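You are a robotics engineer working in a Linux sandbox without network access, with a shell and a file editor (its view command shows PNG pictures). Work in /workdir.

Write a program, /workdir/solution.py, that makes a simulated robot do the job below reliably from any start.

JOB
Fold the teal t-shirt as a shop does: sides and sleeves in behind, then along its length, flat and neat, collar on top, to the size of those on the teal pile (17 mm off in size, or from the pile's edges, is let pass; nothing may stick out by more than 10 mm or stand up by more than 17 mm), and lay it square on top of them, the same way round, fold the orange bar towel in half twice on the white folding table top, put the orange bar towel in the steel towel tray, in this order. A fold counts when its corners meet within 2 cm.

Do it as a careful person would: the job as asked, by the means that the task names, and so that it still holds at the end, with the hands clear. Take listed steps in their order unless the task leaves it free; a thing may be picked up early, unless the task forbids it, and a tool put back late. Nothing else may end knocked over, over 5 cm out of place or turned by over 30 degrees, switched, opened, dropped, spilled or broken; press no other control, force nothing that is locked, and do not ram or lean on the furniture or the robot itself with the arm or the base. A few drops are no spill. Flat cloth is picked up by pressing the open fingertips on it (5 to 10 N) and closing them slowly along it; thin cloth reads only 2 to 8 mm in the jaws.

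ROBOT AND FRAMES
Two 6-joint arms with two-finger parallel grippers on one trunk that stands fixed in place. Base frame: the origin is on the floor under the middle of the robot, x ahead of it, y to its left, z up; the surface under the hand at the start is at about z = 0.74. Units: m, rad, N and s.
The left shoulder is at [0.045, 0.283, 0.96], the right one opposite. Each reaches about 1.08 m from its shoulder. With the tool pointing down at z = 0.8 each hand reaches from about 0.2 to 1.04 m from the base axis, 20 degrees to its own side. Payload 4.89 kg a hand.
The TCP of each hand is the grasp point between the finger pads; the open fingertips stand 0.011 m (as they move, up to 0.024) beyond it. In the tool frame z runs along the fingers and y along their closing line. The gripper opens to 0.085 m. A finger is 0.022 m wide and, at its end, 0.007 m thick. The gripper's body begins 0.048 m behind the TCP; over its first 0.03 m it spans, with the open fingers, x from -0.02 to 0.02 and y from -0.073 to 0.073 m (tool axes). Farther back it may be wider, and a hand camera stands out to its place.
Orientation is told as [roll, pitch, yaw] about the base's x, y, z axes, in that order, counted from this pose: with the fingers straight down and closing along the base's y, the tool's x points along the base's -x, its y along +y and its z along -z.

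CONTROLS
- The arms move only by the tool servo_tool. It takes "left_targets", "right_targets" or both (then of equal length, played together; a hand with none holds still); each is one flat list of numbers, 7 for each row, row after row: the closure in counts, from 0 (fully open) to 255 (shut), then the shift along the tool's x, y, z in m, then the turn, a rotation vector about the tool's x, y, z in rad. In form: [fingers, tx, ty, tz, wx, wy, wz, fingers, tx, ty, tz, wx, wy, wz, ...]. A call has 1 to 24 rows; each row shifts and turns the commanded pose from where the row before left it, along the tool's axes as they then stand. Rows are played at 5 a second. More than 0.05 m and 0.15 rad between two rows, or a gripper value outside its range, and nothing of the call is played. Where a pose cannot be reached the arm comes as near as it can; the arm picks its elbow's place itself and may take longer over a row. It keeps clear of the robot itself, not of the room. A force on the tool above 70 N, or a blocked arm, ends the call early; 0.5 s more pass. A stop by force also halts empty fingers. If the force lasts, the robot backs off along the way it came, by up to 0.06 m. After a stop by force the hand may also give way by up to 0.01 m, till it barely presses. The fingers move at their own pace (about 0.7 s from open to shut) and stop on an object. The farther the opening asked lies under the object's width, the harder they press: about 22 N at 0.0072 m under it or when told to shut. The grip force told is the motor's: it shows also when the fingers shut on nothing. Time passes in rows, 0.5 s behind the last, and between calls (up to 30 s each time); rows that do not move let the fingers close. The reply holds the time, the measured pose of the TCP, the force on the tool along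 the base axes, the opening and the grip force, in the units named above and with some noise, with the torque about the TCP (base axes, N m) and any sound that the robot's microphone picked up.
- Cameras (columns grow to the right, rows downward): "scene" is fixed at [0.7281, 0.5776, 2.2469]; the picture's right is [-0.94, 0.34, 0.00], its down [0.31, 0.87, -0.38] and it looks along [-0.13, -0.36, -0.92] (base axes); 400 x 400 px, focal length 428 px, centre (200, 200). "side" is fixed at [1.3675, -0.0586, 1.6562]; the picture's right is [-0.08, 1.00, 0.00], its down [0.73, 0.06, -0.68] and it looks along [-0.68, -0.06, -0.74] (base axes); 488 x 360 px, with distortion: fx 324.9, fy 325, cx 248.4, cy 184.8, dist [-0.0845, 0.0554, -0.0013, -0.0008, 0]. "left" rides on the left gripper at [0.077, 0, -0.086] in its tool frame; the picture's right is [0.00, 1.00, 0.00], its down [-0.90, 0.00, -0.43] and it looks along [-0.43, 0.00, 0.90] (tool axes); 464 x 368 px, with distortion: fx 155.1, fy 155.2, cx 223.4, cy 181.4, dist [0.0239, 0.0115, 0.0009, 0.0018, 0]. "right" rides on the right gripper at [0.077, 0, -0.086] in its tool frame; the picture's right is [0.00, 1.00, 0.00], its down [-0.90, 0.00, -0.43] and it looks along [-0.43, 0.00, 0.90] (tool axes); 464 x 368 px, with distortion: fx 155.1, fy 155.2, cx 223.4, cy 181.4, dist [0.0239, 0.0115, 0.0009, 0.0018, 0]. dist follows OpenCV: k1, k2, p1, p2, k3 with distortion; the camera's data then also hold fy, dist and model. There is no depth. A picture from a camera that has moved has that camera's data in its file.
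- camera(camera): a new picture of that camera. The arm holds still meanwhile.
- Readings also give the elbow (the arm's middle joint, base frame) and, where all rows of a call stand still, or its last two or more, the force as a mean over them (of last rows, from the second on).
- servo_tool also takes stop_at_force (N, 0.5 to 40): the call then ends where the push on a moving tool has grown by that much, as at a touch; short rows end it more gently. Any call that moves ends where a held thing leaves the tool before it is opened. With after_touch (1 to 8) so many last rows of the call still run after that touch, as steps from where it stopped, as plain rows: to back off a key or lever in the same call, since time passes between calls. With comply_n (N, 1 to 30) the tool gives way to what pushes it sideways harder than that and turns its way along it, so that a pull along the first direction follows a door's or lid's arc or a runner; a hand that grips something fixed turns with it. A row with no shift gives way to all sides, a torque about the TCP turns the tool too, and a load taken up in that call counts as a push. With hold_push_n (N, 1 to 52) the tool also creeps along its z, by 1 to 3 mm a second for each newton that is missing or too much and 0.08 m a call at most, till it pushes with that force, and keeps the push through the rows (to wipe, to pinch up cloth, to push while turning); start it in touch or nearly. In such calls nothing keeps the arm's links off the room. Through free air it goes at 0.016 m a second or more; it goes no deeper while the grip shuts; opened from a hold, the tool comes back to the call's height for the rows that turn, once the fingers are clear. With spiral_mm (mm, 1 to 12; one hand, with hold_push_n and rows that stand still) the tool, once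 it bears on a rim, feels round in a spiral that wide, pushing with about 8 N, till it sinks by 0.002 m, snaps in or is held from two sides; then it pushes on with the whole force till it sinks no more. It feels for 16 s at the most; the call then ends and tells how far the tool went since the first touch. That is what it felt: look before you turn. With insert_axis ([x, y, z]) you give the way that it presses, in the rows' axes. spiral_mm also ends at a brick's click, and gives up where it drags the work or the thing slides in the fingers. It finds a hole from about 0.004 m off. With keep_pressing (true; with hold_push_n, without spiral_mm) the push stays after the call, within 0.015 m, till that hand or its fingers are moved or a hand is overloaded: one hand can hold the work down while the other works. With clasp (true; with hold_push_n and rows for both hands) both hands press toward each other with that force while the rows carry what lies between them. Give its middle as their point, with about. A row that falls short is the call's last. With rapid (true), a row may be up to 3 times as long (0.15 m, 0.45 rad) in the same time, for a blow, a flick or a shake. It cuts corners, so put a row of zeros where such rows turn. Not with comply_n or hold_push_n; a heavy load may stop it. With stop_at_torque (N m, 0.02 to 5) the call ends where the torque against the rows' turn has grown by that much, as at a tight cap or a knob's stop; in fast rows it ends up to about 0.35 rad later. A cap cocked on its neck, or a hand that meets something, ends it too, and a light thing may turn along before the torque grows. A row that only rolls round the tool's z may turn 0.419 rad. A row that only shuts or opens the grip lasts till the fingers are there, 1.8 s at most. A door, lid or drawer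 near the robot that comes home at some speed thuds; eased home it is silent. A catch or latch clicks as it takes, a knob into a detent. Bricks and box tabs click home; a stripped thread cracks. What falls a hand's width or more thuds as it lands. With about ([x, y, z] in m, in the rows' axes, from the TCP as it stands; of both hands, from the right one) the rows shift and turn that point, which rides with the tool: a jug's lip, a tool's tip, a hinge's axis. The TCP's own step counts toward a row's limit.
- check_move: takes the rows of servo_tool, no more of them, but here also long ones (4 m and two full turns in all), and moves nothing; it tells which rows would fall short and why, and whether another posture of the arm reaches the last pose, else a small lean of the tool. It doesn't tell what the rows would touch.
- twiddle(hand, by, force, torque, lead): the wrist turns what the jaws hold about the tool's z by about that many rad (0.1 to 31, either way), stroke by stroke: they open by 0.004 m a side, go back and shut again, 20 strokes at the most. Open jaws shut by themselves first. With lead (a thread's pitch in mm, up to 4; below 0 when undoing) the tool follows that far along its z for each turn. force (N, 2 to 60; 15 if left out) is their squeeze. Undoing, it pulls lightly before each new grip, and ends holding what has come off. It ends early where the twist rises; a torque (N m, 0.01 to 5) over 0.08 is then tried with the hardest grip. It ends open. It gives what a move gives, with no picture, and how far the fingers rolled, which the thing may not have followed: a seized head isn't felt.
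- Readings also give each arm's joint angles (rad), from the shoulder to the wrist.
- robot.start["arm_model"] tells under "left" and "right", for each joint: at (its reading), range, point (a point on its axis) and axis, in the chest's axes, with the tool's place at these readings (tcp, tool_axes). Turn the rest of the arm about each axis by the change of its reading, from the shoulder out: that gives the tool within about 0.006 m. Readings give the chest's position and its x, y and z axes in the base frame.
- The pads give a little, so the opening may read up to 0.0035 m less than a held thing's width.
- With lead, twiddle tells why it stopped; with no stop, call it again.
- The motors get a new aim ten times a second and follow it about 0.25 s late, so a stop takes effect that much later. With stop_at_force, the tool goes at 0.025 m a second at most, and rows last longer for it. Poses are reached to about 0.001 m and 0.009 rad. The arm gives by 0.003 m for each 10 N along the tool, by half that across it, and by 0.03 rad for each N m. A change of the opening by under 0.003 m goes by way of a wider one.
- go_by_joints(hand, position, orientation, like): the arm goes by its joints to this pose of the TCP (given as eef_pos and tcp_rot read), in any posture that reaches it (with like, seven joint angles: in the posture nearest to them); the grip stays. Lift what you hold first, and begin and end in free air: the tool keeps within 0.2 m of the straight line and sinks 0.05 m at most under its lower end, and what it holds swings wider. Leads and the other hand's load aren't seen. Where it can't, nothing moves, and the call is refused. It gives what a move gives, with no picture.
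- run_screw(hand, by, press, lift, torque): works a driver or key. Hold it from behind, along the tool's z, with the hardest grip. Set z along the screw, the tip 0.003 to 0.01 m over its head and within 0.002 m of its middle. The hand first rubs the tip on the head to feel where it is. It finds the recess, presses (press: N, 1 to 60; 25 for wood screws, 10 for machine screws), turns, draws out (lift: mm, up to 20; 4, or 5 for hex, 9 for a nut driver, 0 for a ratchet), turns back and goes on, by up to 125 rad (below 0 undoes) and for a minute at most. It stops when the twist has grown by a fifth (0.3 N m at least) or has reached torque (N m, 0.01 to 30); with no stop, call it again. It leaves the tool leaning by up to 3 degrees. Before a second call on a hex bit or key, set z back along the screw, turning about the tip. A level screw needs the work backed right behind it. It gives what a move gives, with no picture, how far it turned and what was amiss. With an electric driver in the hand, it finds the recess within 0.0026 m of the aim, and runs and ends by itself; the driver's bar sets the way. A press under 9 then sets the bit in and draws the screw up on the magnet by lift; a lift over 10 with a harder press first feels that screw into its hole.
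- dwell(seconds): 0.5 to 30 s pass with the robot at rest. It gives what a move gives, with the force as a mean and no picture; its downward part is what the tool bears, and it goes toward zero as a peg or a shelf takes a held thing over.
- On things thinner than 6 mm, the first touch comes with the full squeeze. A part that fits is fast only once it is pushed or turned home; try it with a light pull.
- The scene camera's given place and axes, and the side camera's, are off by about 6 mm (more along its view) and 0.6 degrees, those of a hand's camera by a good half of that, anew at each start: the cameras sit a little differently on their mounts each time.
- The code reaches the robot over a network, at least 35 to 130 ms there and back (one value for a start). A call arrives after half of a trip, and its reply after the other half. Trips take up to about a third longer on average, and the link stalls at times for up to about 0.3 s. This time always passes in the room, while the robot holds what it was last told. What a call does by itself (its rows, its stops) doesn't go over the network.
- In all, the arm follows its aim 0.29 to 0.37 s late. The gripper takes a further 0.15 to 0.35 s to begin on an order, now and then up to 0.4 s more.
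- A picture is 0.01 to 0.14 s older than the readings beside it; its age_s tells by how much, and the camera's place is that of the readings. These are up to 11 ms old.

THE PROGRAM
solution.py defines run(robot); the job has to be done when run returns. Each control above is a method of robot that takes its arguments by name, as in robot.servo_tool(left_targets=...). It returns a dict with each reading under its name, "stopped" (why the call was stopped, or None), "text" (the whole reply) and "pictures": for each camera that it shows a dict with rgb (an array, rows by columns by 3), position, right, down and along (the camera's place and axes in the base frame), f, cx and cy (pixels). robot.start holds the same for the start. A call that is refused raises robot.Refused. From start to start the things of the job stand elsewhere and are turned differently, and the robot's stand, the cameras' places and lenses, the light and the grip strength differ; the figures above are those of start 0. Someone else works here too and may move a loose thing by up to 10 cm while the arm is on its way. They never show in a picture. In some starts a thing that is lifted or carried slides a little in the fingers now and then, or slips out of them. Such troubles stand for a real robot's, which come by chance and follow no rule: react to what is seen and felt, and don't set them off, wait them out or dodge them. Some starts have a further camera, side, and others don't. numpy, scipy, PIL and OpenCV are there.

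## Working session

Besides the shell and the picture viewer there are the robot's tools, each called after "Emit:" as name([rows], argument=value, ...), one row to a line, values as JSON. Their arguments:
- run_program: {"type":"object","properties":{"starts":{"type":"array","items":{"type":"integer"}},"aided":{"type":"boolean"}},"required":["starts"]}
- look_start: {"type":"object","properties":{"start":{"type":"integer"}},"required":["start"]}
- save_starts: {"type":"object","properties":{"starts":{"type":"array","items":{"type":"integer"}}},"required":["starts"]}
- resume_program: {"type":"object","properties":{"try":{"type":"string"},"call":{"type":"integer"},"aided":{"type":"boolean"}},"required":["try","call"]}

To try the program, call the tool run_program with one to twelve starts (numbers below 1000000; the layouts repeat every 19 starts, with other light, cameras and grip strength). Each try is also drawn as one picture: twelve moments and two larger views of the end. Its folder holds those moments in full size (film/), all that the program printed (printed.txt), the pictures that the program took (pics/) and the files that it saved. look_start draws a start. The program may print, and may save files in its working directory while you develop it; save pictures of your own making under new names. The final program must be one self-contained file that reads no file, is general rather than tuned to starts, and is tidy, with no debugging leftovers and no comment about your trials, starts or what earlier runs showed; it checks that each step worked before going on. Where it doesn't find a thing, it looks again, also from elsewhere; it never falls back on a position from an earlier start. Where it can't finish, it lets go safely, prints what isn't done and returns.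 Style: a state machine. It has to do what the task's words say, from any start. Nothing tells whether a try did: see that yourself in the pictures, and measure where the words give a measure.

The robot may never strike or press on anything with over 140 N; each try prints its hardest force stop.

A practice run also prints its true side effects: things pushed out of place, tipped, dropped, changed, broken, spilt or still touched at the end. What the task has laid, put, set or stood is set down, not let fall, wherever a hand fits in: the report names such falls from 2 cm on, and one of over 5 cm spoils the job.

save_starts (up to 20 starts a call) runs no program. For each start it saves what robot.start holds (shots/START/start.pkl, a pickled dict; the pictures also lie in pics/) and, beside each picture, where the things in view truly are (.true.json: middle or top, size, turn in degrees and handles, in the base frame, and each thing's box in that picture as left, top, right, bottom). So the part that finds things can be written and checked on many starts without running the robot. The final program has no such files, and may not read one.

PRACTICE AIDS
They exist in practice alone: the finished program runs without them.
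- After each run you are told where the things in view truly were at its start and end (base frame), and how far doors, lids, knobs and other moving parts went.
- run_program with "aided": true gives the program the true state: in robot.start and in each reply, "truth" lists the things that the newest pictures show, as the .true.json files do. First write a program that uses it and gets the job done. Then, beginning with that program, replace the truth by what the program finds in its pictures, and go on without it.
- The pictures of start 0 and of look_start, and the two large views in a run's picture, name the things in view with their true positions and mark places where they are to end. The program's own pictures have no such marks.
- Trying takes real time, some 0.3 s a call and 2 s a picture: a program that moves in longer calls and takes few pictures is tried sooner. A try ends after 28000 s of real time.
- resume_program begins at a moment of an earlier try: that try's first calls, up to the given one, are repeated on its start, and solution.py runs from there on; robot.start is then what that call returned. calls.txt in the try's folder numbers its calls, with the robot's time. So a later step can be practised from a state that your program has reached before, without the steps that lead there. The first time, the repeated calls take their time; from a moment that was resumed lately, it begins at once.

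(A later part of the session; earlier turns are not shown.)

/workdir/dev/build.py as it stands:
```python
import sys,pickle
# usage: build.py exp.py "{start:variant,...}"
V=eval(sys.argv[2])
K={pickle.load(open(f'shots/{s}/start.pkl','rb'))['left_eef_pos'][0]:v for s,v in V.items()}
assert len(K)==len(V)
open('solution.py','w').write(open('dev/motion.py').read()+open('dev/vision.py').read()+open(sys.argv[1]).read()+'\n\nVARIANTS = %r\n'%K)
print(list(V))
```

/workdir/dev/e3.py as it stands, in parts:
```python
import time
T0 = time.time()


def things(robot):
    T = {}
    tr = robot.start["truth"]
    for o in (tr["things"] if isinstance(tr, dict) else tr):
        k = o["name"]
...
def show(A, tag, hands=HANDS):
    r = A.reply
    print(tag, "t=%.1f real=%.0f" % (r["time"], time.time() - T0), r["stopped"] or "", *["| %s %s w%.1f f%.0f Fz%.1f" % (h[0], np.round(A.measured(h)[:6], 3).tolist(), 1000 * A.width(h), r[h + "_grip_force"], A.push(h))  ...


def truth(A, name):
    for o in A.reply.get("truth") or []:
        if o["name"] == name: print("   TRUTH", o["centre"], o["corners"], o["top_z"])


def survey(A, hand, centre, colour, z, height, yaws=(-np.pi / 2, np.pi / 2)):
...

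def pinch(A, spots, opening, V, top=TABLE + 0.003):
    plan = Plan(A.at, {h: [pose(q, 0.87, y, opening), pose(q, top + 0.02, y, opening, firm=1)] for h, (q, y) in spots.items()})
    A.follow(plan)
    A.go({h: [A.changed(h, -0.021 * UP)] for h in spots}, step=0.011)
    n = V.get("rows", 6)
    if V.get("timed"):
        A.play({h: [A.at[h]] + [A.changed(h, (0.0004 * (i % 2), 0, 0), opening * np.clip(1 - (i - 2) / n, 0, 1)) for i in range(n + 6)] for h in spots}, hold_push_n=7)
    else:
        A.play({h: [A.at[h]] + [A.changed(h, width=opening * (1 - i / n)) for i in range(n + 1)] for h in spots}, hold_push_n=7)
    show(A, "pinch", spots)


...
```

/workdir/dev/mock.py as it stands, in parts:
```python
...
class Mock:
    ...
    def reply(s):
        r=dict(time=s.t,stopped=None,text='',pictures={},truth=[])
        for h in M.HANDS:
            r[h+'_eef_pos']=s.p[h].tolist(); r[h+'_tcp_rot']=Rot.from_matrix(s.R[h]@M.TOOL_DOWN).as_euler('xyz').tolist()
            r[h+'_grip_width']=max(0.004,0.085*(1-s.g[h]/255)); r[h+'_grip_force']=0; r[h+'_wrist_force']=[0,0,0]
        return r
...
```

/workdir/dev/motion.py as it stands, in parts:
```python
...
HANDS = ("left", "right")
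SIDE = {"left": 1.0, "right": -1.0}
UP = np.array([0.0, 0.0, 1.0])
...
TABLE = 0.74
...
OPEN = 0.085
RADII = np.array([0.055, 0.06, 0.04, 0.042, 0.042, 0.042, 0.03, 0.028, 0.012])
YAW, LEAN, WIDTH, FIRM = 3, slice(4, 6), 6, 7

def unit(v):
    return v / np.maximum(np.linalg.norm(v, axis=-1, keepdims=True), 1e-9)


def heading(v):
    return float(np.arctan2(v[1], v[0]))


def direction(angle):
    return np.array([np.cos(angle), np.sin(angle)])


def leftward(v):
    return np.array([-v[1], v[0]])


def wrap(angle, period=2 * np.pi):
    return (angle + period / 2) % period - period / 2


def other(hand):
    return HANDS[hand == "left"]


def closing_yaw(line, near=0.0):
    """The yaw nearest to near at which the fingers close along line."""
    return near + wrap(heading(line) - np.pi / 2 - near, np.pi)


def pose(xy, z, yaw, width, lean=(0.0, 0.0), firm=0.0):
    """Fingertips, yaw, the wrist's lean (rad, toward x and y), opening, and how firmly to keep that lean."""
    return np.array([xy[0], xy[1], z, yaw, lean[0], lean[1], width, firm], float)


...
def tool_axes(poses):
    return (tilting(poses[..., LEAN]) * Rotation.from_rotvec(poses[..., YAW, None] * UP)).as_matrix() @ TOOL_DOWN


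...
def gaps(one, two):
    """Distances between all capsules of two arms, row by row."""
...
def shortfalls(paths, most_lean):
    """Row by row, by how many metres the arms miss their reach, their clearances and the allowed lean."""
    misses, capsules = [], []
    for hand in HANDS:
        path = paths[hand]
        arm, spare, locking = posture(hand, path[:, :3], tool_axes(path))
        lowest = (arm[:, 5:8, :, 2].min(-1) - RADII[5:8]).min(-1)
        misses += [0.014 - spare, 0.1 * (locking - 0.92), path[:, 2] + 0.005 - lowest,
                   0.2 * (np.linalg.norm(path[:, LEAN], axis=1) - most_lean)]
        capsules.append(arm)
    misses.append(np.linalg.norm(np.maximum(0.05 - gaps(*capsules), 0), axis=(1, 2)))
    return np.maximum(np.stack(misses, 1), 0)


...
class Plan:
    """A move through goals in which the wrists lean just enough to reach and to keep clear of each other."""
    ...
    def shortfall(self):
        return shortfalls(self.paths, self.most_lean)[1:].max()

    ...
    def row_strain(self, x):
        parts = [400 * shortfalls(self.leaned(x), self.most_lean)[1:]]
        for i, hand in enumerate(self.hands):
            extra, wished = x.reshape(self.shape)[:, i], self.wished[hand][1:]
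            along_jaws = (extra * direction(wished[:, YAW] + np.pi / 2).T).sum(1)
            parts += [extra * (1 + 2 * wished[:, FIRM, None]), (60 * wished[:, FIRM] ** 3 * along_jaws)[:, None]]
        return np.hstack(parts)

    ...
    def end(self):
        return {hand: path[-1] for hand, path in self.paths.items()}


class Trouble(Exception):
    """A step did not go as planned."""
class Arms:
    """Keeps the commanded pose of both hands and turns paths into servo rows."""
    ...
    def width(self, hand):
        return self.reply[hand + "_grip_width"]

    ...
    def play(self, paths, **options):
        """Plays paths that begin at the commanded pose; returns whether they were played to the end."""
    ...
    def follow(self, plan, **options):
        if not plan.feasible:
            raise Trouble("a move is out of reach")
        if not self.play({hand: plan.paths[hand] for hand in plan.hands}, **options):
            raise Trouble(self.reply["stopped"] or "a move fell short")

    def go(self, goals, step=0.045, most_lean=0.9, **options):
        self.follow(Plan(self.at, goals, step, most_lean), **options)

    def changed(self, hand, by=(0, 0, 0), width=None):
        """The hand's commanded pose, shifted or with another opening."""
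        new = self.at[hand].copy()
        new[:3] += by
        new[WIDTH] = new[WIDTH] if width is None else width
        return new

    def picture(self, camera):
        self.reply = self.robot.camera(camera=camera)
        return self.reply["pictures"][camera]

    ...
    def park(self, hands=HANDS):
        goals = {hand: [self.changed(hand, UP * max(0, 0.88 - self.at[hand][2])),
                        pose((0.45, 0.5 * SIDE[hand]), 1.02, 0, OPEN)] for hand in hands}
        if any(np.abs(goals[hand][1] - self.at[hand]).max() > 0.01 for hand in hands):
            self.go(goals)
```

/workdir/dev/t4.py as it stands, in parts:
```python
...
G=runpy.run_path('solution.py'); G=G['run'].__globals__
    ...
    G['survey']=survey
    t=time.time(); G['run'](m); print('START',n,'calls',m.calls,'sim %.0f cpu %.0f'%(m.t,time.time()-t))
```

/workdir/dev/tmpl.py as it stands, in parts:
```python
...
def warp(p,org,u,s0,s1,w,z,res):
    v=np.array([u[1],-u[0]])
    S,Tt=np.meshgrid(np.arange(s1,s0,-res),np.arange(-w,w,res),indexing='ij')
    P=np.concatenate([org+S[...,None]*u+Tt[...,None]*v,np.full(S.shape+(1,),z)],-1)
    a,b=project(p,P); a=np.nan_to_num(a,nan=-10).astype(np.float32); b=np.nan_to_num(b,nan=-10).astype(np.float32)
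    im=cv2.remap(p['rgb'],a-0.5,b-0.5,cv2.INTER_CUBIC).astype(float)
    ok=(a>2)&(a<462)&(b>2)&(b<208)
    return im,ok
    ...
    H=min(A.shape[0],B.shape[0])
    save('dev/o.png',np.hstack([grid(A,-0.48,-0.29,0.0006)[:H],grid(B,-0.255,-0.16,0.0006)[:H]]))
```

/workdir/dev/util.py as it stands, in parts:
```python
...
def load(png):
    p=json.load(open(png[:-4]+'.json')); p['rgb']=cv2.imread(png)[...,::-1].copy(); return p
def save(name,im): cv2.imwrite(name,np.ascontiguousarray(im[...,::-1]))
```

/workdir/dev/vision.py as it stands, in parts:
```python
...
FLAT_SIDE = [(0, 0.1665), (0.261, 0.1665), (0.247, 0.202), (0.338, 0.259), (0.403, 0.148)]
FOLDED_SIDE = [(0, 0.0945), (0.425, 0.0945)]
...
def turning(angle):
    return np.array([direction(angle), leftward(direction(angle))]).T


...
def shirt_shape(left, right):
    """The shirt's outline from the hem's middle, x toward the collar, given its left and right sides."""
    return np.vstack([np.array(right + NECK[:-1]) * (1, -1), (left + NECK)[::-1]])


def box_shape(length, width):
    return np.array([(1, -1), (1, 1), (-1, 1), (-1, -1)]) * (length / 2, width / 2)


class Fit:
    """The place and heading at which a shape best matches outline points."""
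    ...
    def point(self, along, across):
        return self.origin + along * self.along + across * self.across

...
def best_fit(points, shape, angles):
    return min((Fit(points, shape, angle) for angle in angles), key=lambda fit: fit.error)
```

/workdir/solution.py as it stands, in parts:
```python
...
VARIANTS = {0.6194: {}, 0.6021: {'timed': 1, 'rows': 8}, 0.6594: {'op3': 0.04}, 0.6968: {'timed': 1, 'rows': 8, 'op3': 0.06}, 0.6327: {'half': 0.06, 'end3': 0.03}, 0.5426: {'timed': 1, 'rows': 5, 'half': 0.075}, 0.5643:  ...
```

View /workdir/dev/m.png

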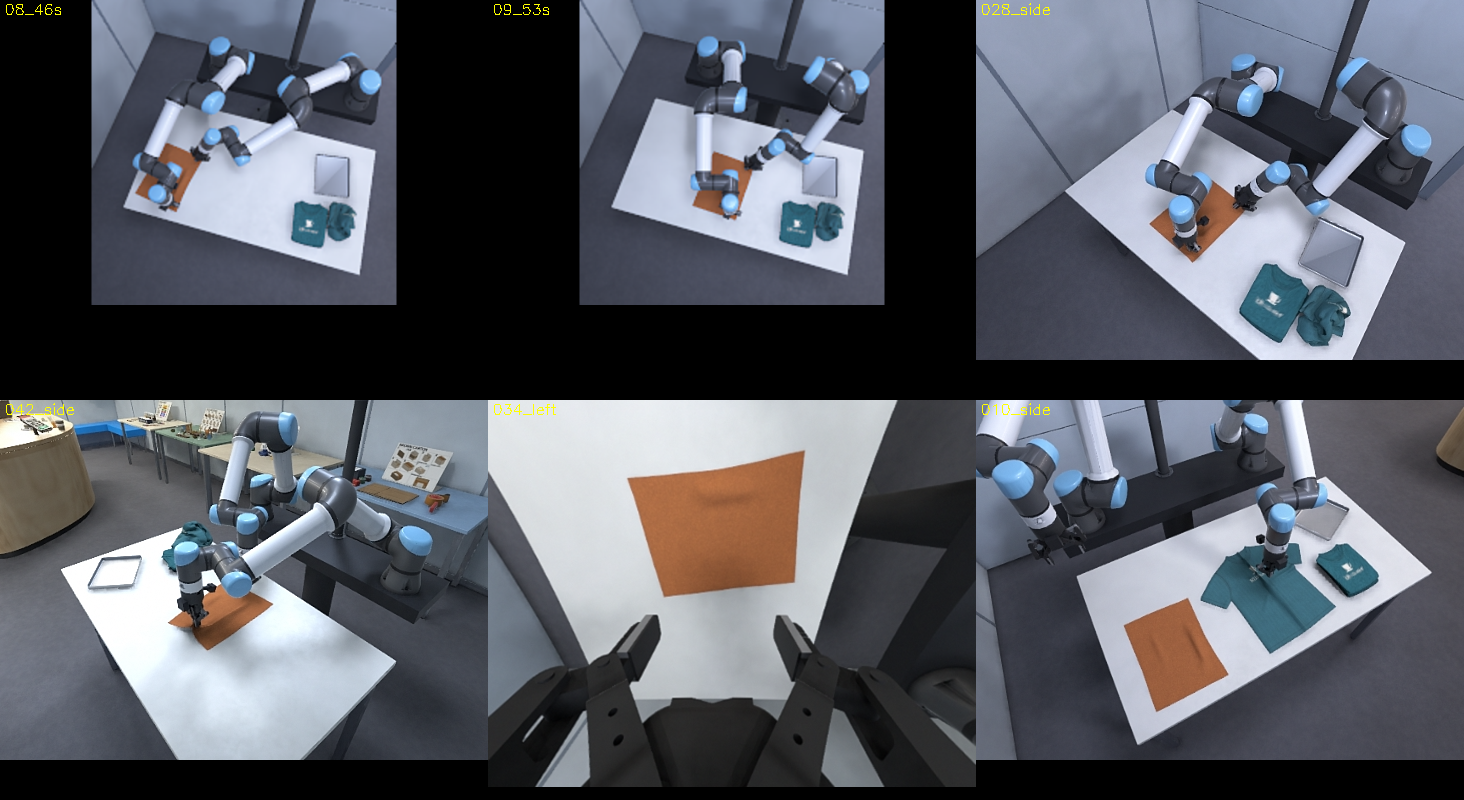

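```bash
cd /workdir; python3 - <<'EOF'
s=open('dev/motion.py').read()
s=s.replace("extra * (1 + 2 * wished[:, FIRM, None])","extra * (1 + 7 * wished[:, FIRM, None] ** 3)")
s=s.replace("np.maximum(0.05 - gaps(*capsules), 0)","np.maximum(CLEARANCE - gaps(*capsules), 0)")
s=s.replace("YAW, LEAN,","CLEARANCE = np.where(np.minimum.outer(np.arange(9), np.arange(9)) >= 4, 0.036, 0.05)\nYAW, LEAN,",1)
open('dev/motion.py','w').write(s)
s=open('dev/e3.py').read()
head=s[:s.index("def pinch(")].replace("T0 = time.time()","""T0 = time.time()
LOG = open("log.txt", "w")
say = print


def print(*a):
    say(*a, file=LOG, flush=True)""")
body='''def close(A, hands, opening, V):
    kind = V.get("close", "steps")
    if kind == "steps": ws = [opening * (1 - i / 6) for i in range(7)]
    if kind == "steps14": ws = list(np.linspace(opening, 0.016, 5)) + [0]
    if kind == "fast": ws = [opening, opening, opening, 0]
    if kind == "timed": ws = [opening] * 2 + list(np.linspace(opening, 0, 9)) + [0] * 3
    if kind == "timed14": ws = [opening] * 2 + list(np.linspace(opening, 0.016, 6)) + [0.016] + [0] * 4
    wob = 0.0004 * kind.startswith("timed")
    A.play({h: [A.at[h]] + [A.changed(h, (wob * (i % 2), 0, 0), w) for i, w in enumerate(ws)] for h in hands}, hold_push_n=V.get("push", 7))


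def pinch(A, spots, opening, V, top=TABLE + 0.003, least=0.0024):
    plan = Plan(A.at, {h: [pose(q, 0.87, y, opening), pose(q, top + 0.02, y, opening, firm=1)] for h, (q, y) in spots.items()})
    A.follow(plan)
    hands = list(spots)
    for attempt in range(3):
        A.go({h: [A.changed(h, (top - 0.001 - A.at[h][2]) * UP)] for h in hands}, step=0.011)
        close(A, hands, opening, V)
        show(A, "pinch", hands)
        weak = [h for h in hands if A.reply[h + "_grip_force"] < 11 and A.width(h) > least]
        if weak and V.get("again"):
            if V["again"] == 1: A.play({h: [A.at[h], A.changed(h, width=0.001), A.changed(h, width=0)] for h in weak})
            if V["again"] == 2: A.play({h: [A.at[h], A.changed(h, 0.002 * UP, 0), A.changed(h, 0.002 * UP, 0), A.changed(h, 0.002 * UP, 0)] for h in weak})
            show(A, "again", weak)
        hands = [h for h in hands if A.width(h) < least]
        if not hands: return
        opening += 0.012
        A.play({h: [A.at[h], A.changed(h, 0.004 * UP), A.changed(h, 0.006 * UP, 0.015), A.changed(h, 0.025 * UP, 0.015), A.changed(h, 0.025 * UP, opening)] for h in hands})
    raise Trouble("no pinch")


def release(A, hands, width, back):
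    A.play({h: [A.at[h], A.changed(h, width=width)] for h in hands})
    goals = {}
    for h in hands:
        out = -0.035 * tool_axes(A.at[h])[:, 2] + np.append(back, 0)
        goals[h] = [A.changed(h, out), A.changed(h, out + 0.06 * UP)]
    A.go(goals, step=0.025)
    show(A, "away", hands)


def fold_under(A, pts, o, paths, opening, V, yaws=None, least=0.0024):
    A.park()
    yaws = yaws or {h: closing_yaw(o) for h in HANDS}
    best = None
    for hs in (HANDS, HANDS[::-1]):
        a = Plan(A.at, {h: [pose(q, 0.87, yaws[h], 0.03), pose(q, TABLE, yaws[h], 0.03, firm=1)] for h, q in zip(hs, pts)})
        goals = {h: [pose(q + d * o, TABLE + z, yaws[h], 0) for d, z in path] for h, q, path in zip(hs, pts, paths)}
        b = Plan(a.end(), goals, 0.033)
        score = a.cost + b.cost + 1e-3 * sum(np.linalg.norm(q - A.at[h][:2]) for h, q in zip(hs, pts))
        if best is None or score < best[0]: best = (score, dict(zip(hs, pts)), goals)
    pinch(A, {h: (q, yaws[h]) for h, q in best[1].items()}, opening, V, least=least)
    A.go(best[2], step=0.033)
    show(A, "laid")
    release(A, HANDS, 0.02, 0.01 * o)


def shirt_job(A, T, V):
    C = np.array(T["teal t-shirt"]["corners"])[:, :2]
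    pile = np.array(T["folded teal t-shirt"]["centre"][:2]); f = direction(np.radians(T["folded teal t-shirt"]["yaw"] - 90))
    ph = "left" if pile[1] > 0 else "right"; oh = other(ph)
    survey(A, ph, pile, "teal", 0.775, 0.3)
    centre = np.array(T["teal t-shirt"]["centre"][:2])
    fit = best_fit(survey(A, ph, centre, "teal", 0.742, 0.52), shirt_shape(FLAT_SIDE, FLAT_SIDE), np.arange(4) * np.pi / 2)
    print("   flat", np.round(fit.origin, 4), "true", C[2:].mean(0), "ang %.1f err %.4f %.4f" % (np.degrees(fit.angle), fit.error, fit.worst))
    sg = -np.sign(fit.across @ (pile - fit.origin))
    o = sg * fit.across
    op = V.get("op", 0.04); ridge = op / 2
    ts, Ws = {"A": ((0.092, 0.088), (0.185, 0.176)), "B": ((0.09, 0.083), (0.182, 0.168)), "C": ((0.088, 0.088), (0.178, 0.178))}[V["W"]]
    S = (0.04, 0.385)
    path = [(-0.02, 0.08), (-0.09, 0.195 - ridge), (0.06, 0.035), (0.09, 0.03)]
    fold_under(A, [fit.point(s, sg * t) for s, t in zip(S, ts)], o, [path, path], op, V)
    shape = shirt_shape(*([FOLDED_SIDE, FLAT_SIDE][::int(sg)]))
    fit = Fit(survey(A, ph, fit.point(0.22, sg * 0.04), "teal", 0.746, 0.42), shape, fit.angle)
    edge = fit.edge(1, sg * 0.0945, (0.03, 0.4)); seam = fit.edge(1, -sg * 0.1665, (0.02, 0.23))
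    print("   half", np.round(fit.origin, 4), "ang %.1f err %.4f %.4f" % (np.degrees(fit.angle), fit.error, fit.worst), "edge", np.round(edge([0.03, 0.4]), 4), "seam", np.round(seam([0.02, 0.23]), 4))
    paths = [[(-W + (W - ridge) * np.cos(t), (W - ridge) * np.sin(t)) for t in np.radians([22, 45, 68, 90])] + [(-ridge - 0.02, 0.033), (-ridge + 0.002, 0.03)] for W in Ws]
    fold_under(A, [fit.point(s, edge(s) - sg * W) for s, W in zip(S, Ws)], -o, paths, op, V)
    side = [(0, Ws[0] / 2), (0.425, Ws[1] / 2)]
    fit = Fit(survey(A, ph, fit.point(0.22, 0), "teal", 0.75, 0.3), shirt_shape(side, side), fit.angle)
    e1, e2 = (fit.edge(1, k * sg * 0.0945, (0.03, 0.4)) for k in (1, -1))
    print("   strip", np.round(fit.origin, 4), "ang %.1f err %.4f %.4f" % (np.degrees(fit.angle), fit.error, fit.worst), "e1", np.round(e1([0.03, 0.4]), 4), "e2", np.round(e2([0.03, 0.4]), 4))
    A.park()
    half = V.get("half", 0.06)
    op = V.get("op3", 0.05)
    w = fit.across * np.sign(fit.across[1])
    mid = fit.point(0.216, 0)
    yaws = {h: closing_yaw(fit.along, -SIDE[h] * np.pi / 2) for h in HANDS}
    spots = {h: mid + half * SIDE[h] * w for h in HANDS}
    turn = wrap(heading(-f) - fit.angle)
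    w2 = turning(turn) @ w
    reach = 0.1145 - V.get("short", 0.025)
    diag = unit(reach * f + half * w2 * SIDE[ph])
    top = 0.782
    endz = top + V.get("end3", 0.035)
    grips = {h: pile + reach * f + half * SIDE[h] * w2 for h in HANDS}
    for delta in np.arange(0, 0.25, 0.01):
        P = {h: pose(grips[h] - delta * diag, endz, yaws[h] + turn, 0) for h in HANDS}
        if Plan(P, {h: [P[h]] * 4 for h in HANDS}, most_lean=V.get("ml", 0.7)).shortfall() < 0.002: break
    print("   delta", delta, "turn %.1f" % np.degrees(turn))
    pinch(A, {h: (spots[h], yaws[h]) for h in HANDS}, op, V, TABLE + 0.006, 0.0045)
    A.go({h: [pose(spots[h], TABLE + 0.29, yaws[h], 0)] for h in HANDS}, step=0.033); show(A, "up")
    A.go({h: [pose(grips[h] - delta * diag - 0.225 * f, top + 0.25, yaws[h] + turn, 0)] for h in HANDS}, step=0.033); show(A, "over")
    A.picture("side")
    A.go({h: [pose(grips[h] - delta * diag - 0.02 * f, endz + 0.005, yaws[h] + turn, 0), pose(grips[h] - delta * diag, endz, yaws[h] + turn, 0)] for h in HANDS}, step=0.025, most_lean=0.75); show(A, "laid")
    if delta:
        release(A, [oh], 0.025, 0.0 * f)
        A.go({oh: [A.changed(oh, (-0.1, -0.15 * SIDE[ph], 0.03))]})
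        A.go({ph: [pose(grips[ph], endz, yaws[ph] + turn, 0)]}, step=0.015); show(A, "dragged", [ph])
        release(A, [ph], 0.025, 0.01 * f)
    else:
        release(A, HANDS, 0.025, 0.01 * f)
    survey(A, ph, pile, "teal", 0.8, 0.28)
    A.picture("side")
    if V.get("pat"):
        for a, b in ((0.095, 0.055), (0.095, -0.055)):
            q = pile + a * f + b * w2; y = closing_yaw(w2)
            A.go({ph: [pose(q, 0.87, y, 0.04), pose(q, 0.82, y, 0.04)]})
            A.go({ph: [pose(q, 0.789, y, 0.04)]}, step=0.01); show(A, "pat", [ph])
            A.go({ph: [pose(q, 0.87, y, 0.04)]}, step=0.03)
        A.go({ph: [pose(pile + (0.04, 0), 0.97, 0, OPEN)]}); A.picture(ph); truth(A, "teal t-shirt")
    A.park()


def box_of(points, length, width, angles):
    fit = best_fit(points, box_shape(length, width), angles)
    ends = [fit.edge(0, k * length / 2, (-0.4 * width, 0.4 * width)) for k in (1, -1)]
    sides = [fit.edge(1, k * width / 2, (-0.4 * length, 0.4 * length)) for k in (1, -1)]
    print("   box", np.round(fit.origin, 4), "ang %.1f err %.4f %.4f" % (np.degrees(fit.angle), fit.error, fit.worst), "size %.4f %.4f" % (ends[0](0) - ends[1](0), sides[0](0) - sides[1](0)))
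    return fit


def towel_job(A, T, V):
    tray = np.array(T["towel tray"]["top"][:2]); ta = np.radians(T["towel tray"]["yaw"])
    ph = "left" if tray[1] > 0 else "right"; oh = other(ph)
    A.park()
    A.go({ph: [pose(tray + (0.04, 0), 0.95, 0, OPEN)]}); A.picture(ph)
    fit = box_of(survey(A, oh, np.array(T["orange bar towel"]["centre"][:2]), "orange", 0.741, 0.38), 0.336, 0.258, [0])
    sg = SIDE[ph]
    shift = np.array([np.clip(0.66 - fit.origin[0], -0.08, 0.08), -0.08 * sg - fit.origin[1]])
    q = fit.origin + unit(shift) * 0.105; y = closing_yaw(leftward(shift))
    A.go({oh: [pose(q, 0.87, y, OPEN), pose(q, TABLE + 0.01, y, OPEN)]})
    A.go({oh: [A.changed(oh, -0.017 * UP)]}, step=0.011)
    A.play({oh: [A.at[oh]] * 6}, hold_push_n=4); show(A, "pressed", [oh])
    A.go({oh: [A.changed(oh, np.append(shift, 0))]}, step=0.025, hold_push_n=4); show(A, "slid", [oh])
    A.go({oh: [A.changed(oh, 0.1 * UP)]})
    fit = box_of(survey(A, oh, fit.origin + shift, "orange", 0.741, 0.38), 0.336, 0.258, [fit.angle])
    o = sg * fit.across
    op = V.get("top", 0.05); end = V.get("tend", 0.03)
    path = [(0, 0.08), (-0.06, 0.145), (0.06, 0.04), (0.09, end)]
    fold_under(A, [fit.point(k * 0.13, 0) for k in (-1, 1)], o, [path, path], op, V, least=0.0012)
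    fit = box_of(survey(A, oh, fit.origin + 0.035 * o, "orange", 0.744, 0.28), 0.336, 0.129, [fit.angle])
    o = fit.along
    path = [(0, 0.1), (-0.07, 0.185), (0.08, 0.04), (0.11, end)]
    if V.get("one"):
        A.park()
        y = closing_yaw(o, -sg * np.pi / 2)
        pinch(A, {ph: (fit.origin, y)}, op, V)
        A.go({ph: [pose(fit.origin + d * o, TABLE + z, y, 0) for d, z in path]}, step=0.033); show(A, "laid")
        release(A, [ph], 0.02, 0.01 * o)
    else:
        fold_under(A, [fit.point(0, k * 0.045) for k in (-1, 1)], o, [path, path], op, V, {h: closing_yaw(o, -SIDE[h] * np.pi / 2) for h in HANDS})
    fit = box_of(survey(A, ph, fit.origin + 0.035 * o, "orange", 0.747, 0.25), 0.168, 0.129, [fit.angle])
    q = fit.point(0.084 - V.get("inset", 0.025), 0)
    y = closing_yaw(fit.across if V.get("cross") else fit.along, 0 if V.get("cross") else -sg * np.pi / 2)
    pinch(A, {ph: (q, y)}, V.get("cop", 0.045), V, TABLE + 0.005, 0.004)
    turn = wrap(ta - fit.angle, np.pi)
    if abs(y + turn) > 2.3: turn -= np.pi * np.sign(turn)
    d = direction(fit.angle + turn)
    A.go({ph: [pose(q - 0.07 * o, TABLE + 0.1, y, 0), pose(q - 0.13 * o, TABLE + 0.21, y, 0)]}, step=0.033); show(A, "up", [ph])
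    A.picture("side")
    A.go({ph: [pose(tray - 0.085 * d, TABLE + 0.21, y + turn, 0)]}, step=0.033)
    A.go({ph: [pose(tray - 0.085 * d, TABLE + 0.17, y + turn, 0), pose(tray + 0.035 * d, TABLE + 0.04, y + turn, 0), pose(tray + 0.055 * d, TABLE + 0.03, y + turn, 0)]}, step=0.025); show(A, "laid", [ph])
    release(A, [ph], 0.025, 0.0 * d)
    survey(A, ph, tray, "orange", 0.75, 0.25)
    A.park()


def run(robot):
    A = Arms(robot)
    T = things(robot)
    V = VARIANTS[robot.start["left_eef_pos"][0]]
    print(V)
    for job in (shirt_job, towel_job):
        try:
            job(A, T, V)
        except Trouble as e:
            show(A, "TROUBLE %s" % e)
            say("TROUBLE", job.__name__, e)
            A.picture("side")
            A.go({h: [A.changed(h, width=0.03), A.changed(h, 0.05 * UP, 0.03)] for h in HANDS})
            A.park()
            A.picture("side")
'''
open('dev/e4.py','w').write(head+body)
s=open('dev/t4.py').read()
s=s.replace("t=time.time(); G['run'](m)","t=time.time(); G['run'](m)").replace("max(0.004","max(0.005")
open('dev/t4.py','w').write(s)
EOF
sed -i 's/max(0.004,/max(0.005,/' dev/mock.py
python3 dev/build.py dev/e4.py "{0:dict(W='A',close='steps',again=1,half=0.06,one=1),13:dict(W='B',close='timed',again=2,half=0.06,pat=1,cross=1),12:dict(W='A',close='steps14',half=0.05,one=1,cross=1,inset=0.015),7:dict(W='B',close='timed14',half=0.05,top=0.04,pat=1),14:dict(W='C',close='fast',half=0.055,one=1,top=0.06),6:dict(W='C',close='timed14',half=0.06,op=0.034,inset=0.035,end3=0.028),10:dict(W='A',close='fast',half=0.06,op=0.034,one=1,top=0.04,pat=1,inset=0.015),8:dict(W='B',close='steps14',half=0.055,push=9,tend=0.024),1:dict(W='C',close='timed',again=1,half=0.05,push=5,one=1,cross=1),2:dict(W='A',close='timed14',half=0.055,push=9,op3=0.06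,one=1,tend=0.04,end3=0.042),4:dict(W='B',close='fast',half=0.06,push=5,op3=0.042,one=1,cop=0.06,inset=0.035),9:dict(W='A',close='timed14',half=0.055,push=5,pat=1,cross=1,cop=0.06)}" && python3 dev/t4.py "[0,13,12,7,14,6,10,8,1,2,4,9]" 2>&1 | grep -E "START|MOCK|TROUBLE|Error|File|delta" | cut -c1-250 | uniq -w 12
```

```text
[0, 13, 12, 7, 14, 6, 10, 8, 1, 2, 4, 9]
MOCK tight 0.035995452696272724 [array([0.13968159]), array([0.17658061])]
START 0 calls 90 sim 230 cpu 7
MOCK tight 0.03601026989695275 [array([0.16462392]), array([0.15433908])]
START 13 calls 97 sim 253 cpu 8
MOCK tight 0.03588857330621562 [array([0.190685]), array([0.22619055])]
START 12 calls 84 sim 223 cpu 4
MOCK tight 0.035976486309523 [array([0.26045687]), array([0.20061524])]
START 7 calls 90 sim 249 cpu 4
MOCK tight 0.03756883264210421 [array([0.08805527]), array([0.12322553])]
START 14 calls 84 sim 222 cpu 7
MOCK tight 0.036005687649600666 [array([0.13960128]), array([0.17641071])]
START 6 calls 85 sim 235 cpu 7
MOCK tight 0.03600688668120048 [array([0.25147565]), array([0.19297975])]
START 10 calls 89 sim 235 cpu 3
MOCK tight 0.0357741160392687 [array([0.1573204]), array([0.24347479])]
START 8 calls 86 sim 227 cpu 6
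MOCK tight 0.035971841884724166 [array([0.26065722]), array([0.20061993])]
START 1 calls 87 sim 246 cpu 4
MOCK tight 0.03991444656538879 [array([0.06301655]), array([0.12469181])]
START 2 calls 86 sim 236 cpu 11
MOCK tight 0.036007286855764854 [array([0.20696086]), array([0.19680639])]
START 4 calls 81 sim 217 cpu 4
MOCK tight 0.036001386965165284 [array([0.16902875]), array([0.15740149])]
START 9 calls 91 sim 241 cpu 8
```

Emit:
run_program(starts=[0,13,12,7,14,6,10,8,1,2,4,9], aided=true)

```text
start 0: the program ran to its end; ended at 326 s after 112 calls; force stops 0; side effects: none; picture: runs/006_start0/film.png
truly, at the start (base frame, m): teal t-shirt middle [0.689, 0.05, 0.742]; orange bar towel middle [0.774, -0.39, 0.741]; white folding table top top [0.62, 0.05, 0.74], turned 90.0 degrees; towel tray top [0.432, 0.435, 0.744], turned -90.0 degrees; folded teal t-shirt middle [0.74, 0.412, 0.771], turned 119.0 degrees; folded teal t-shirt middle [0.738, 0.423, 0.75], turned 116.0 degrees; steel towel tray middle [0.432, 0.435, 0.75], turned -90.0 degrees
truly, at the end (base frame, m): teal t-shirt middle [0.759, 0.41, 0.793]; orange bar towel middle [0.399, 0.429, 0.759]; white folding table top top [0.62, 0.05, 0.74], turned 90.0 degrees; towel tray top [0.432, 0.435, 0.744], turned -90.0 degrees; steel towel tray middle [0.432, 0.435, 0.75], turned -90.0 degrees; folded teal t-shirt middle [0.74, 0.412, 0.771], turned 119.0 degrees; folded teal t-shirt middle [0.738, 0.423, 0.75], turned 116.0 degrees

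start 13: the program ran to its end; ended at 337 s after 123 calls; force stops 0; side effects: none; picture: runs/006_start13/film.png
truly, at the start (base frame, m): teal t-shirt middle [0.689, 0.1, 0.742]; orange bar towel middle [0.77, -0.373, 0.741]; white folding table top top [0.62, 0.1, 0.74], turned 90.0 degrees; towel tray top [0.503, 0.538, 0.744], turned 88.0 degrees; folded teal t-shirt middle [0.76, 0.492, 0.771], turned 90.0 degrees; folded teal t-shirt middle [0.761, 0.502, 0.75], turned 87.0 degrees; steel towel tray middle [0.503, 0.538, 0.75], turned 88.0 degrees
truly, at the end (base frame, m): teal t-shirt middle [0.776, 0.486, 0.793]; orange bar towel middle [0.511, 0.556, 0.761]; white folding table top top [0.62, 0.1, 0.74], turned 90.0 degrees; towel tray top [0.503, 0.538, 0.744], turned 88.0 degrees; steel towel tray middle [0.503, 0.538, 0.75], turned 88.0 degrees; folded teal t-shirt middle [0.76, 0.492, 0.771], turned 90.0 degrees; folded teal t-shirt middle [0.761, 0.502, 0.75], turned 87.0 degrees

start 12: the program ran to its end; ended at 307 s after 111 calls; force stops 0; side effects: none; picture: runs/006_start12/film.png
truly, at the start (base frame, m): teal t-shirt middle [0.639, 0.05, 0.742]; orange bar towel middle [0.684, -0.429, 0.741]; white folding table top top [0.57, 0.05, 0.74], turned 90.0 degrees; towel tray top [0.419, 0.468, 0.744], turned 23.0 degrees; folded teal t-shirt middle [0.732, 0.397, 0.771], turned 88.0 degrees; folded teal t-shirt middle [0.733, 0.407, 0.75], turned 86.0 degrees; steel towel tray middle [0.419, 0.468, 0.75], turned 23.0 degrees
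truly, at the end (base frame, m): teal t-shirt middle [0.742, 0.395, 0.797]; orange bar towel middle [0.401, 0.465, 0.755]; white folding table top top [0.57, 0.05, 0.74], turned 90.0 degrees; towel tray top [0.419, 0.468, 0.744], turned 23.0 degrees; steel towel tray middle [0.419, 0.468, 0.75], turned 23.0 degrees; folded teal t-shirt middle [0.732, 0.397, 0.771], turned 88.0 degrees; folded teal t-shirt middle [0.733, 0.407, 0.75], turned 86.0 degrees

start 7: the program ran to its end; ended at 322 s after 115 calls; force stops 0; side effects: none; picture: runs/006_start7/film.png
truly, at the start (base frame, m): teal t-shirt middle [0.661, -0.05, 0.742]; orange bar towel middle [0.634, 0.403, 0.741]; white folding table top top [0.73, -0.05, 0.74], turned -90.0 degrees; towel tray top [0.846, -0.523, 0.744], turned 116.0 degrees; folded teal t-shirt middle [0.549, -0.399, 0.771], turned -81.0 degrees; folded teal t-shirt middle [0.551, -0.402, 0.75], turned -84.0 degrees
truly, at the end (base frame, m): teal t-shirt middle [0.526, -0.402, 0.795]; orange bar towel middle [0.825, -0.498, 0.757]; white folding table top top [0.73, -0.05, 0.74], turned -90.0 degrees; towel tray top [0.846, -0.523, 0.744], turned 116.0 degrees; folded teal t-shirt middle [0.549, -0.399, 0.771], turned -81.0 degrees; folded teal t-shirt middle [0.551, -0.402, 0.75], turned -84.0 degrees

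start 14: the program ran to its end; ended at 294 s after 108 calls; force stops 0; side effects: none; picture: runs/006_start14/film.png
truly, at the start (base frame, m): teal t-shirt middle [0.739, -0.001, 0.742]; orange bar towel middle [0.775, -0.437, 0.741]; white folding table top top [0.67, 0.0, 0.74], turned 90.0 degrees; towel tray top [0.553, 0.425, 0.744], turned 3.0 degrees; folded teal t-shirt middle [0.873, 0.297, 0.771], turned 91.0 degrees; steel towel tray middle [0.553, 0.425, 0.75], turned 3.0 degrees; folded teal t-shirt middle [0.874, 0.306, 0.75], turned 88.0 degrees
truly, at the end (base frame, m): teal t-shirt middle [0.884, 0.293, 0.798]; orange bar towel middle [0.545, 0.429, 0.751]; white folding table top top [0.67, 0.0, 0.74], turned 90.0 degrees; towel tray top [0.553, 0.425, 0.744], turned 3.0 degrees; steel towel tray middle [0.553, 0.425, 0.75], turned 3.0 degrees

start 6: the program ran to its end; ended at 319 s after 112 calls; force stops 0; side effects: none; picture: runs/006_start6/film.png
truly, at the start (base frame, m): teal t-shirt middle [0.689, 0.05, 0.742]; orange bar towel middle [0.761, -0.377, 0.741]; white folding table top top [0.62, 0.05, 0.74], turned 90.0 degrees; towel tray top [0.437, 0.504, 0.744], turned 108.0 degrees; folded teal t-shirt middle [0.774, 0.404, 0.771], turned 82.0 degrees; folded teal t-shirt middle [0.777, 0.418, 0.75], turned 80.0 degrees; steel towel tray middle [0.437, 0.504, 0.75], turned 108.0 degrees
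truly, at the end (base frame, m): teal t-shirt middle [0.781, 0.4, 0.794]; orange bar towel middle [0.423, 0.524, 0.752]; white folding table top top [0.62, 0.05, 0.74], turned 90.0 degrees; towel tray top [0.437, 0.504, 0.744], turned 108.0 degrees; steel towel tray middle [0.437, 0.504, 0.75], turned 108.0 degrees; folded teal t-shirt middle [0.774, 0.404, 0.771], turned 82.0 degrees

start 10: the program ran to its end; ended at 321 s after 123 calls; force stops 0; side effects: none; picture: runs/006_start10/film.png
truly, at the start (base frame, m): teal t-shirt middle [0.661, -0.05, 0.742]; orange bar towel middle [0.637, 0.411, 0.741]; white folding table top top [0.73, -0.05, 0.74], turned -90.0 degrees; towel tray top [0.906, -0.454, 0.744], turned 64.0 degrees; folded teal t-shirt middle [0.565, -0.38, 0.771], turned -75.0 degrees; folded teal t-shirt middle [0.567, -0.383, 0.75], turned -77.0 degrees
truly, at the end (base frame, m): teal t-shirt middle [0.547, -0.39, 0.793]; orange bar towel middle [0.895, -0.492, 0.753]; white folding table top top [0.73, -0.05, 0.74], turned -90.0 degrees; towel tray top [0.906, -0.454, 0.744], turned 64.0 degrees; folded teal t-shirt middle [0.565, -0.38, 0.771], turned -75.0 degrees; folded teal t-shirt middle [0.567, -0.383, 0.75], turned -77.0 degrees

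start 8: the program ran to its end; ended at 213 s after 80 calls; force stops 0; side effects: none; picture: runs/006_start8/film.png
truly, at the start (base frame, m): teal t-shirt middle [0.639, 0.0, 0.742]; orange bar towel middle [0.68, -0.456, 0.741]; white folding table top top [0.57, 0.0, 0.74], turned 90.0 degrees; towel tray top [0.426, 0.453, 0.744], turned -144.0 degrees; folded teal t-shirt middle [0.738, 0.384, 0.771], turned 106.0 degrees; folded teal t-shirt middle [0.736, 0.386, 0.75], turned 103.0 degrees
truly, at the end (base frame, m): teal t-shirt middle [0.754, 0.382, 0.795]; orange bar towel middle [0.649, -0.094, 0.744]; white folding table top top [0.57, 0.0, 0.74], turned 90.0 degrees; towel tray top [0.426, 0.453, 0.744], turned -144.0 degrees; steel towel tray middle [0.426, 0.453, 0.75], turned -144.0 degrees; folded teal t-shirt middle [0.738, 0.384, 0.771], turned 106.0 degrees; folded teal t-shirt middle [0.736, 0.386, 0.75], turned 103.0 degrees
TROUBLE towel_job stopped in row 4 (right hand): the held thing left the tool; the commanded pose is now the measured one

start 1: the program ran to its end; ended at 386 s after 116 calls; force stops 0; side effects: none; picture: runs/006_start1/film.png
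truly, at the start (base frame, m): teal t-shirt middle [0.661, -0.05, 0.742]; orange bar towel middle [0.619, 0.413, 0.741]; white folding table top top [0.73, -0.05, 0.74], turned -90.0 degrees; towel tray top [0.885, -0.49, 0.744], turned 56.0 degrees; folded teal t-shirt middle [0.581, -0.372, 0.771], turned -100.0 degrees; folded teal t-shirt middle [0.577, -0.384, 0.75], turned -103.0 degrees
truly, at the end (base frame, m): teal t-shirt middle [0.569, -0.371, 0.797]; orange bar towel middle [0.886, -0.481, 0.759]; white folding table top top [0.73, -0.05, 0.74], turned -90.0 degrees; towel tray top [0.885, -0.49, 0.744], turned 56.0 degrees; folded teal t-shirt middle [0.581, -0.372, 0.771], turned -100.0 degrees; folded teal t-shirt middle [0.577, -0.384, 0.75], turned -103.0 degrees

start 2: the program ran to its end; ended at 333 s after 116 calls; force stops 0; side effects: none; picture: runs/006_start2/film.png
truly, at the start (base frame, m): teal t-shirt middle [0.739, -0.05, 0.742]; orange bar towel middle [0.785, -0.514, 0.741]; white folding table top top [0.67, -0.05, 0.74], turned 90.0 degrees; towel tray top [0.543, 0.374, 0.744], turned 8.0 degrees; folded teal t-shirt middle [0.834, 0.295, 0.771], turned 94.0 degrees; folded teal t-shirt middle [0.832, 0.301, 0.75], turned 92.0 degrees; steel towel tray middle [0.543, 0.374, 0.75], turned 8.0 degrees
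truly, at the end (base frame, m): teal t-shirt middle [0.852, 0.293, 0.795]; orange bar towel middle [0.564, 0.374, 0.751]; white folding table top top [0.67, -0.05, 0.74], turned 90.0 degrees; towel tray top [0.543, 0.374, 0.744], turned 8.0 degrees; steel towel tray middle [0.543, 0.374, 0.75], turned 8.0 degrees

start 4: the program ran to its end; ended at 281 s after 105 calls; force stops 0; side effects: none; picture: runs/006_start4/film.png
truly, at the start (base frame, m): teal t-shirt middle [0.639, 0.1, 0.742]; orange bar towel middle [0.689, -0.357, 0.741]; white folding table top top [0.57, 0.1, 0.74], turned 90.0 degrees; towel tray top [0.428, 0.576, 0.744], turned 92.0 degrees; folded teal t-shirt middle [0.697, 0.438, 0.771], turned 79.0 degrees; folded teal t-shirt middle [0.7, 0.449, 0.75], turned 76.0 degrees
truly, at the end (base frame, m): teal t-shirt middle [0.716, 0.435, 0.799]; orange bar towel middle [0.409, 0.55, 0.76]; white folding table top top [0.57, 0.1, 0.74], turned 90.0 degrees; towel tray top [0.428, 0.576, 0.744], turned 92.0 degrees; steel towel tray middle [0.428, 0.576, 0.75], turned 92.0 degrees; folded teal t-shirt middle [0.697, 0.438, 0.771], turned 79.0 degrees; folded teal t-shirt middle [0.7, 0.449, 0.75], turned 76.0 degrees

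start 9: the program ran to its end; ended at 320 s after 116 calls; force stops 0; side effects: none; picture: runs/006_start9/film.png
truly, at the start (base frame, m): teal t-shirt middle [0.689, 0.1, 0.742]; orange bar towel middle [0.746, -0.328, 0.741]; white folding table top top [0.62, 0.1, 0.74], turned 90.0 degrees; towel tray top [0.491, 0.531, 0.744], turned -64.0 degrees; folded teal t-shirt middle [0.779, 0.421, 0.771], turned 92.0 degrees; folded teal t-shirt middle [0.779, 0.429, 0.75], turned 90.0 degrees
truly, at the end (base frame, m): teal t-shirt middle [0.792, 0.423, 0.795]; orange bar towel middle [0.502, 0.515, 0.759]; white folding table top top [0.62, 0.1, 0.74], turned 90.0 degrees; towel tray top [0.491, 0.531, 0.744], turned -64.0 degrees; steel towel tray middle [0.491, 0.531, 0.75], turned -64.0 degrees; folded teal t-shirt middle [0.779, 0.421, 0.771], turned 92.0 degrees; folded teal t-shirt middle [0.779, 0.429, 0.75], turned 90.0 degrees
```

```bash
cd /workdir; cat > dev/v2.py <<'EOF'
import sys,glob,re; sys.path.insert(0,'dev')
from tmpl import *
def ptruth(run,s):
    T=truth(s%19 if s not in (3,) else 3)
    return T
run=sys.argv[1]; ims=[]
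for s in eval(sys.argv[2]):
    T=truth(s); p=T['folded teal t-shirt']; a=np.radians(p['yaw']-90); pu=-np.array([np.cos(a),np.sin(a)])
    h='left' if p['centre'][1]>0 else 'right'
    f=sorted(glob.glob(f'runs/{run}_start{s}/pics/*_{h}.png'))[int(sys.argv[3])]
    im,ok=warp(load(f),np.array(p['centre'][:2]),pu,-0.15,0.15,0.13,0.8,0.001)
    im=np.ascontiguousarray(im.clip(0,255).astype(np.uint8))
    c=lambda s,t:(int((t+0.13)/0.001),int((0.15-s)/0.001))
    cv2.rectangle(im,c(0.1145,-0.0945),c(-0.1145,0.0945),(255,0,0),1); cv2.putText(im,str(s),(4,16),0,0.6,(255,0,0),2)
    ims.append(im)
while len(ims)%6: ims.append(ims[0]*0)
save('dev/o.png',np.vstack([np.hstack(ims[i:i+6]) for i in range(0,len(ims),6)]))
EOF
python3 dev/v2.py 006 "[0,13,12,7,14,6,10,8,1,2,4,9]" 10
for s in 0 13 12 7 14 6 10 8 1 2 4 9; do echo "== $s $(head -1 runs/006_start$s/log.txt | tr -d "' ")"; grep -E "^(pinch|again)" runs/006_start$s/log.txt | sed -E 's/t=[0-9.]+ real=[0-9]+//; s/\[[^]]*, ([-0-9.]+), ([-0-9.]+)\]//g; s/Fz[-0-9.]+//g; s/pinch/;/; s/again/A/; s/[| ]+/ /g; s/ [lr] / /g' | tr -d '\n' | cut -c1-260; echo; done
```

```text
== 0 {W:A,close:steps,again:1,half:0.06,one:1}
; w7.2 f4 w3.5 f22 A w7.2 f4 ; w7.1 f4 w6.8 f3 A w7.1 f3 w6.8 f3 ; w6.5 f17 w7.1 f20 ; w2.5 f22 w2.4 f14 ; w6.3 f3 A w6.3 f3 ; w5.6 f3 A w5.6 f3 

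== 13 {W:B,close:timed,again:2,half:0.06,pat:1,cross:1}
; w6.6 f4 w3.9 f21 A w5.5 f3 ; w5.9 f3 w5.8 f2 A w5.9 f2 w4.1 f20 ; w7.0 f18 w7.4 f19 ; w2.2 f17 w7.4 f3 A w2.4 f18 ; w5.9 f17 w7.2 f4 A w6.7 f2 ; w3.7 f21 ; w7.3 f16 

== 12 {W:A,close:steps14,half:0.05,one:1,cross:1,inset:0.015}
; w6.8 f4 w4.7 f23 ; w6.6 f6 w5.1 f2 ; w8.7 f5 w7.3 f23 ; w2.8 f7 w4.8 f4 ; w4.8 f3 ; w3.4 f10 ; w12.1 f22 

== 7 {W:B,close:timed14,half:0.05,top:0.04,pat:1}
; w4.4 f5 w4.4 f23 ; w7.0 f3 w5.6 f3 ; w8.2 f6 w8.6 f7 ; w2.4 f22 w2.6 f23 ; w2.9 f20 w6.7 f3 ; w6.4 f4 

== 14 {W:C,close:fast,half:0.055,one:1,top:0.06}
; w4.3 f6 w4.5 f14 ; w4.4 f24 w4.1 f6 ; w6.8 f22 w6.7 f13 ; w3.1 f10 w4.2 f7 ; w4.7 f4 ; w5.9 f24 

== 6 {W:C,close:timed14,half:0.06,op:0.034,inset:0.035,end3:0.028}
; w5.9 f2 w3.1 f28 ; w6.0 f4 w6.5 f4 ; w7.1 f23 w8.6 f9 ; w2.1 f28 w2.8 f5 ; w3.2 f28 w7.1 f5 ; w3.7 f28 ; w4.1 f24 

== 10 {W:A,close:fast,half:0.06,op:0.034,one:1,top:0.04,pat:1,inset:0.015}
; w6.0 f3 w4.9 f6 ; w3.8 f27 w6.2 f4 ; w7.4 f19 w7.3 f8 ; w4.9 f3 w4.5 f3 ; w1.9 f27 ; w3.6 f6 ; w3.3 f26 ; w3.3 f27 ; w10.3 f26 

== 8 {W:B,close:steps14,half:0.055,push:9,tend:0.024}
; w6.8 f4 w6.3 f4 ; w6.0 f5 w5.6 f2 ; w8.2 f7 w7.9 f15 ; w6.3 f4 w6.7 f3 

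== 1 {W:C,close:timed,again:1,half:0.05,push:5,one:1,cross:1}
; w3.7 f9 w3.8 f33 A w3.7 f9 ; w4.2 f8 w3.4 f10 A w4.2 f8 w3.4 f10 ; w7.1 f18 w6.9 f16 ; w4.8 f3 w2.1 f33 A w4.8 f4 ; w2.1 f33 ; w4.7 f6 A w4.7 f6 ; w2.0 f33 ; w6.4 f7 A w6.4 f8 

== 2 {W:A,close:timed14,half:0.055,push:9,op3:0.06,one:1,tend:0.04,end3:0.042}
; w7.0 f4 w5.6 f5 ; w3.2 f41 w3.7 f41 ; w6.8 f20 w7.6 f19 ; w1.9 f41 w2.4 f14 ; w4.0 f41 ; w3.1 f18 ; w3.5 f15 ; w7.4 f36 

== 4 {W:B,close:fast,half:0.06,push:5,op3:0.042,one:1,cop:0.06,inset:0.035}
; w4.0 f6 w3.7 f23 ; w4.2 f5 w5.0 f5 ; w7.1 f15 w7.1 f21 ; w3.0 f3 w3.3 f5 ; w2.8 f4 ; w12.2 f21 

== 9 {W:A,close:timed14,half:0.055,push:5,pat:1,cross:1,cop:0.06}
; w6.0 f3 w5.9 f4 ; w6.8 f4 w5.9 f2 ; w7.6 f10 w7.8 f18 ; w1.9 f24 w2.3 f23 ; w8.0 f20 w2.5 f23 ; w6.6 f10 
```

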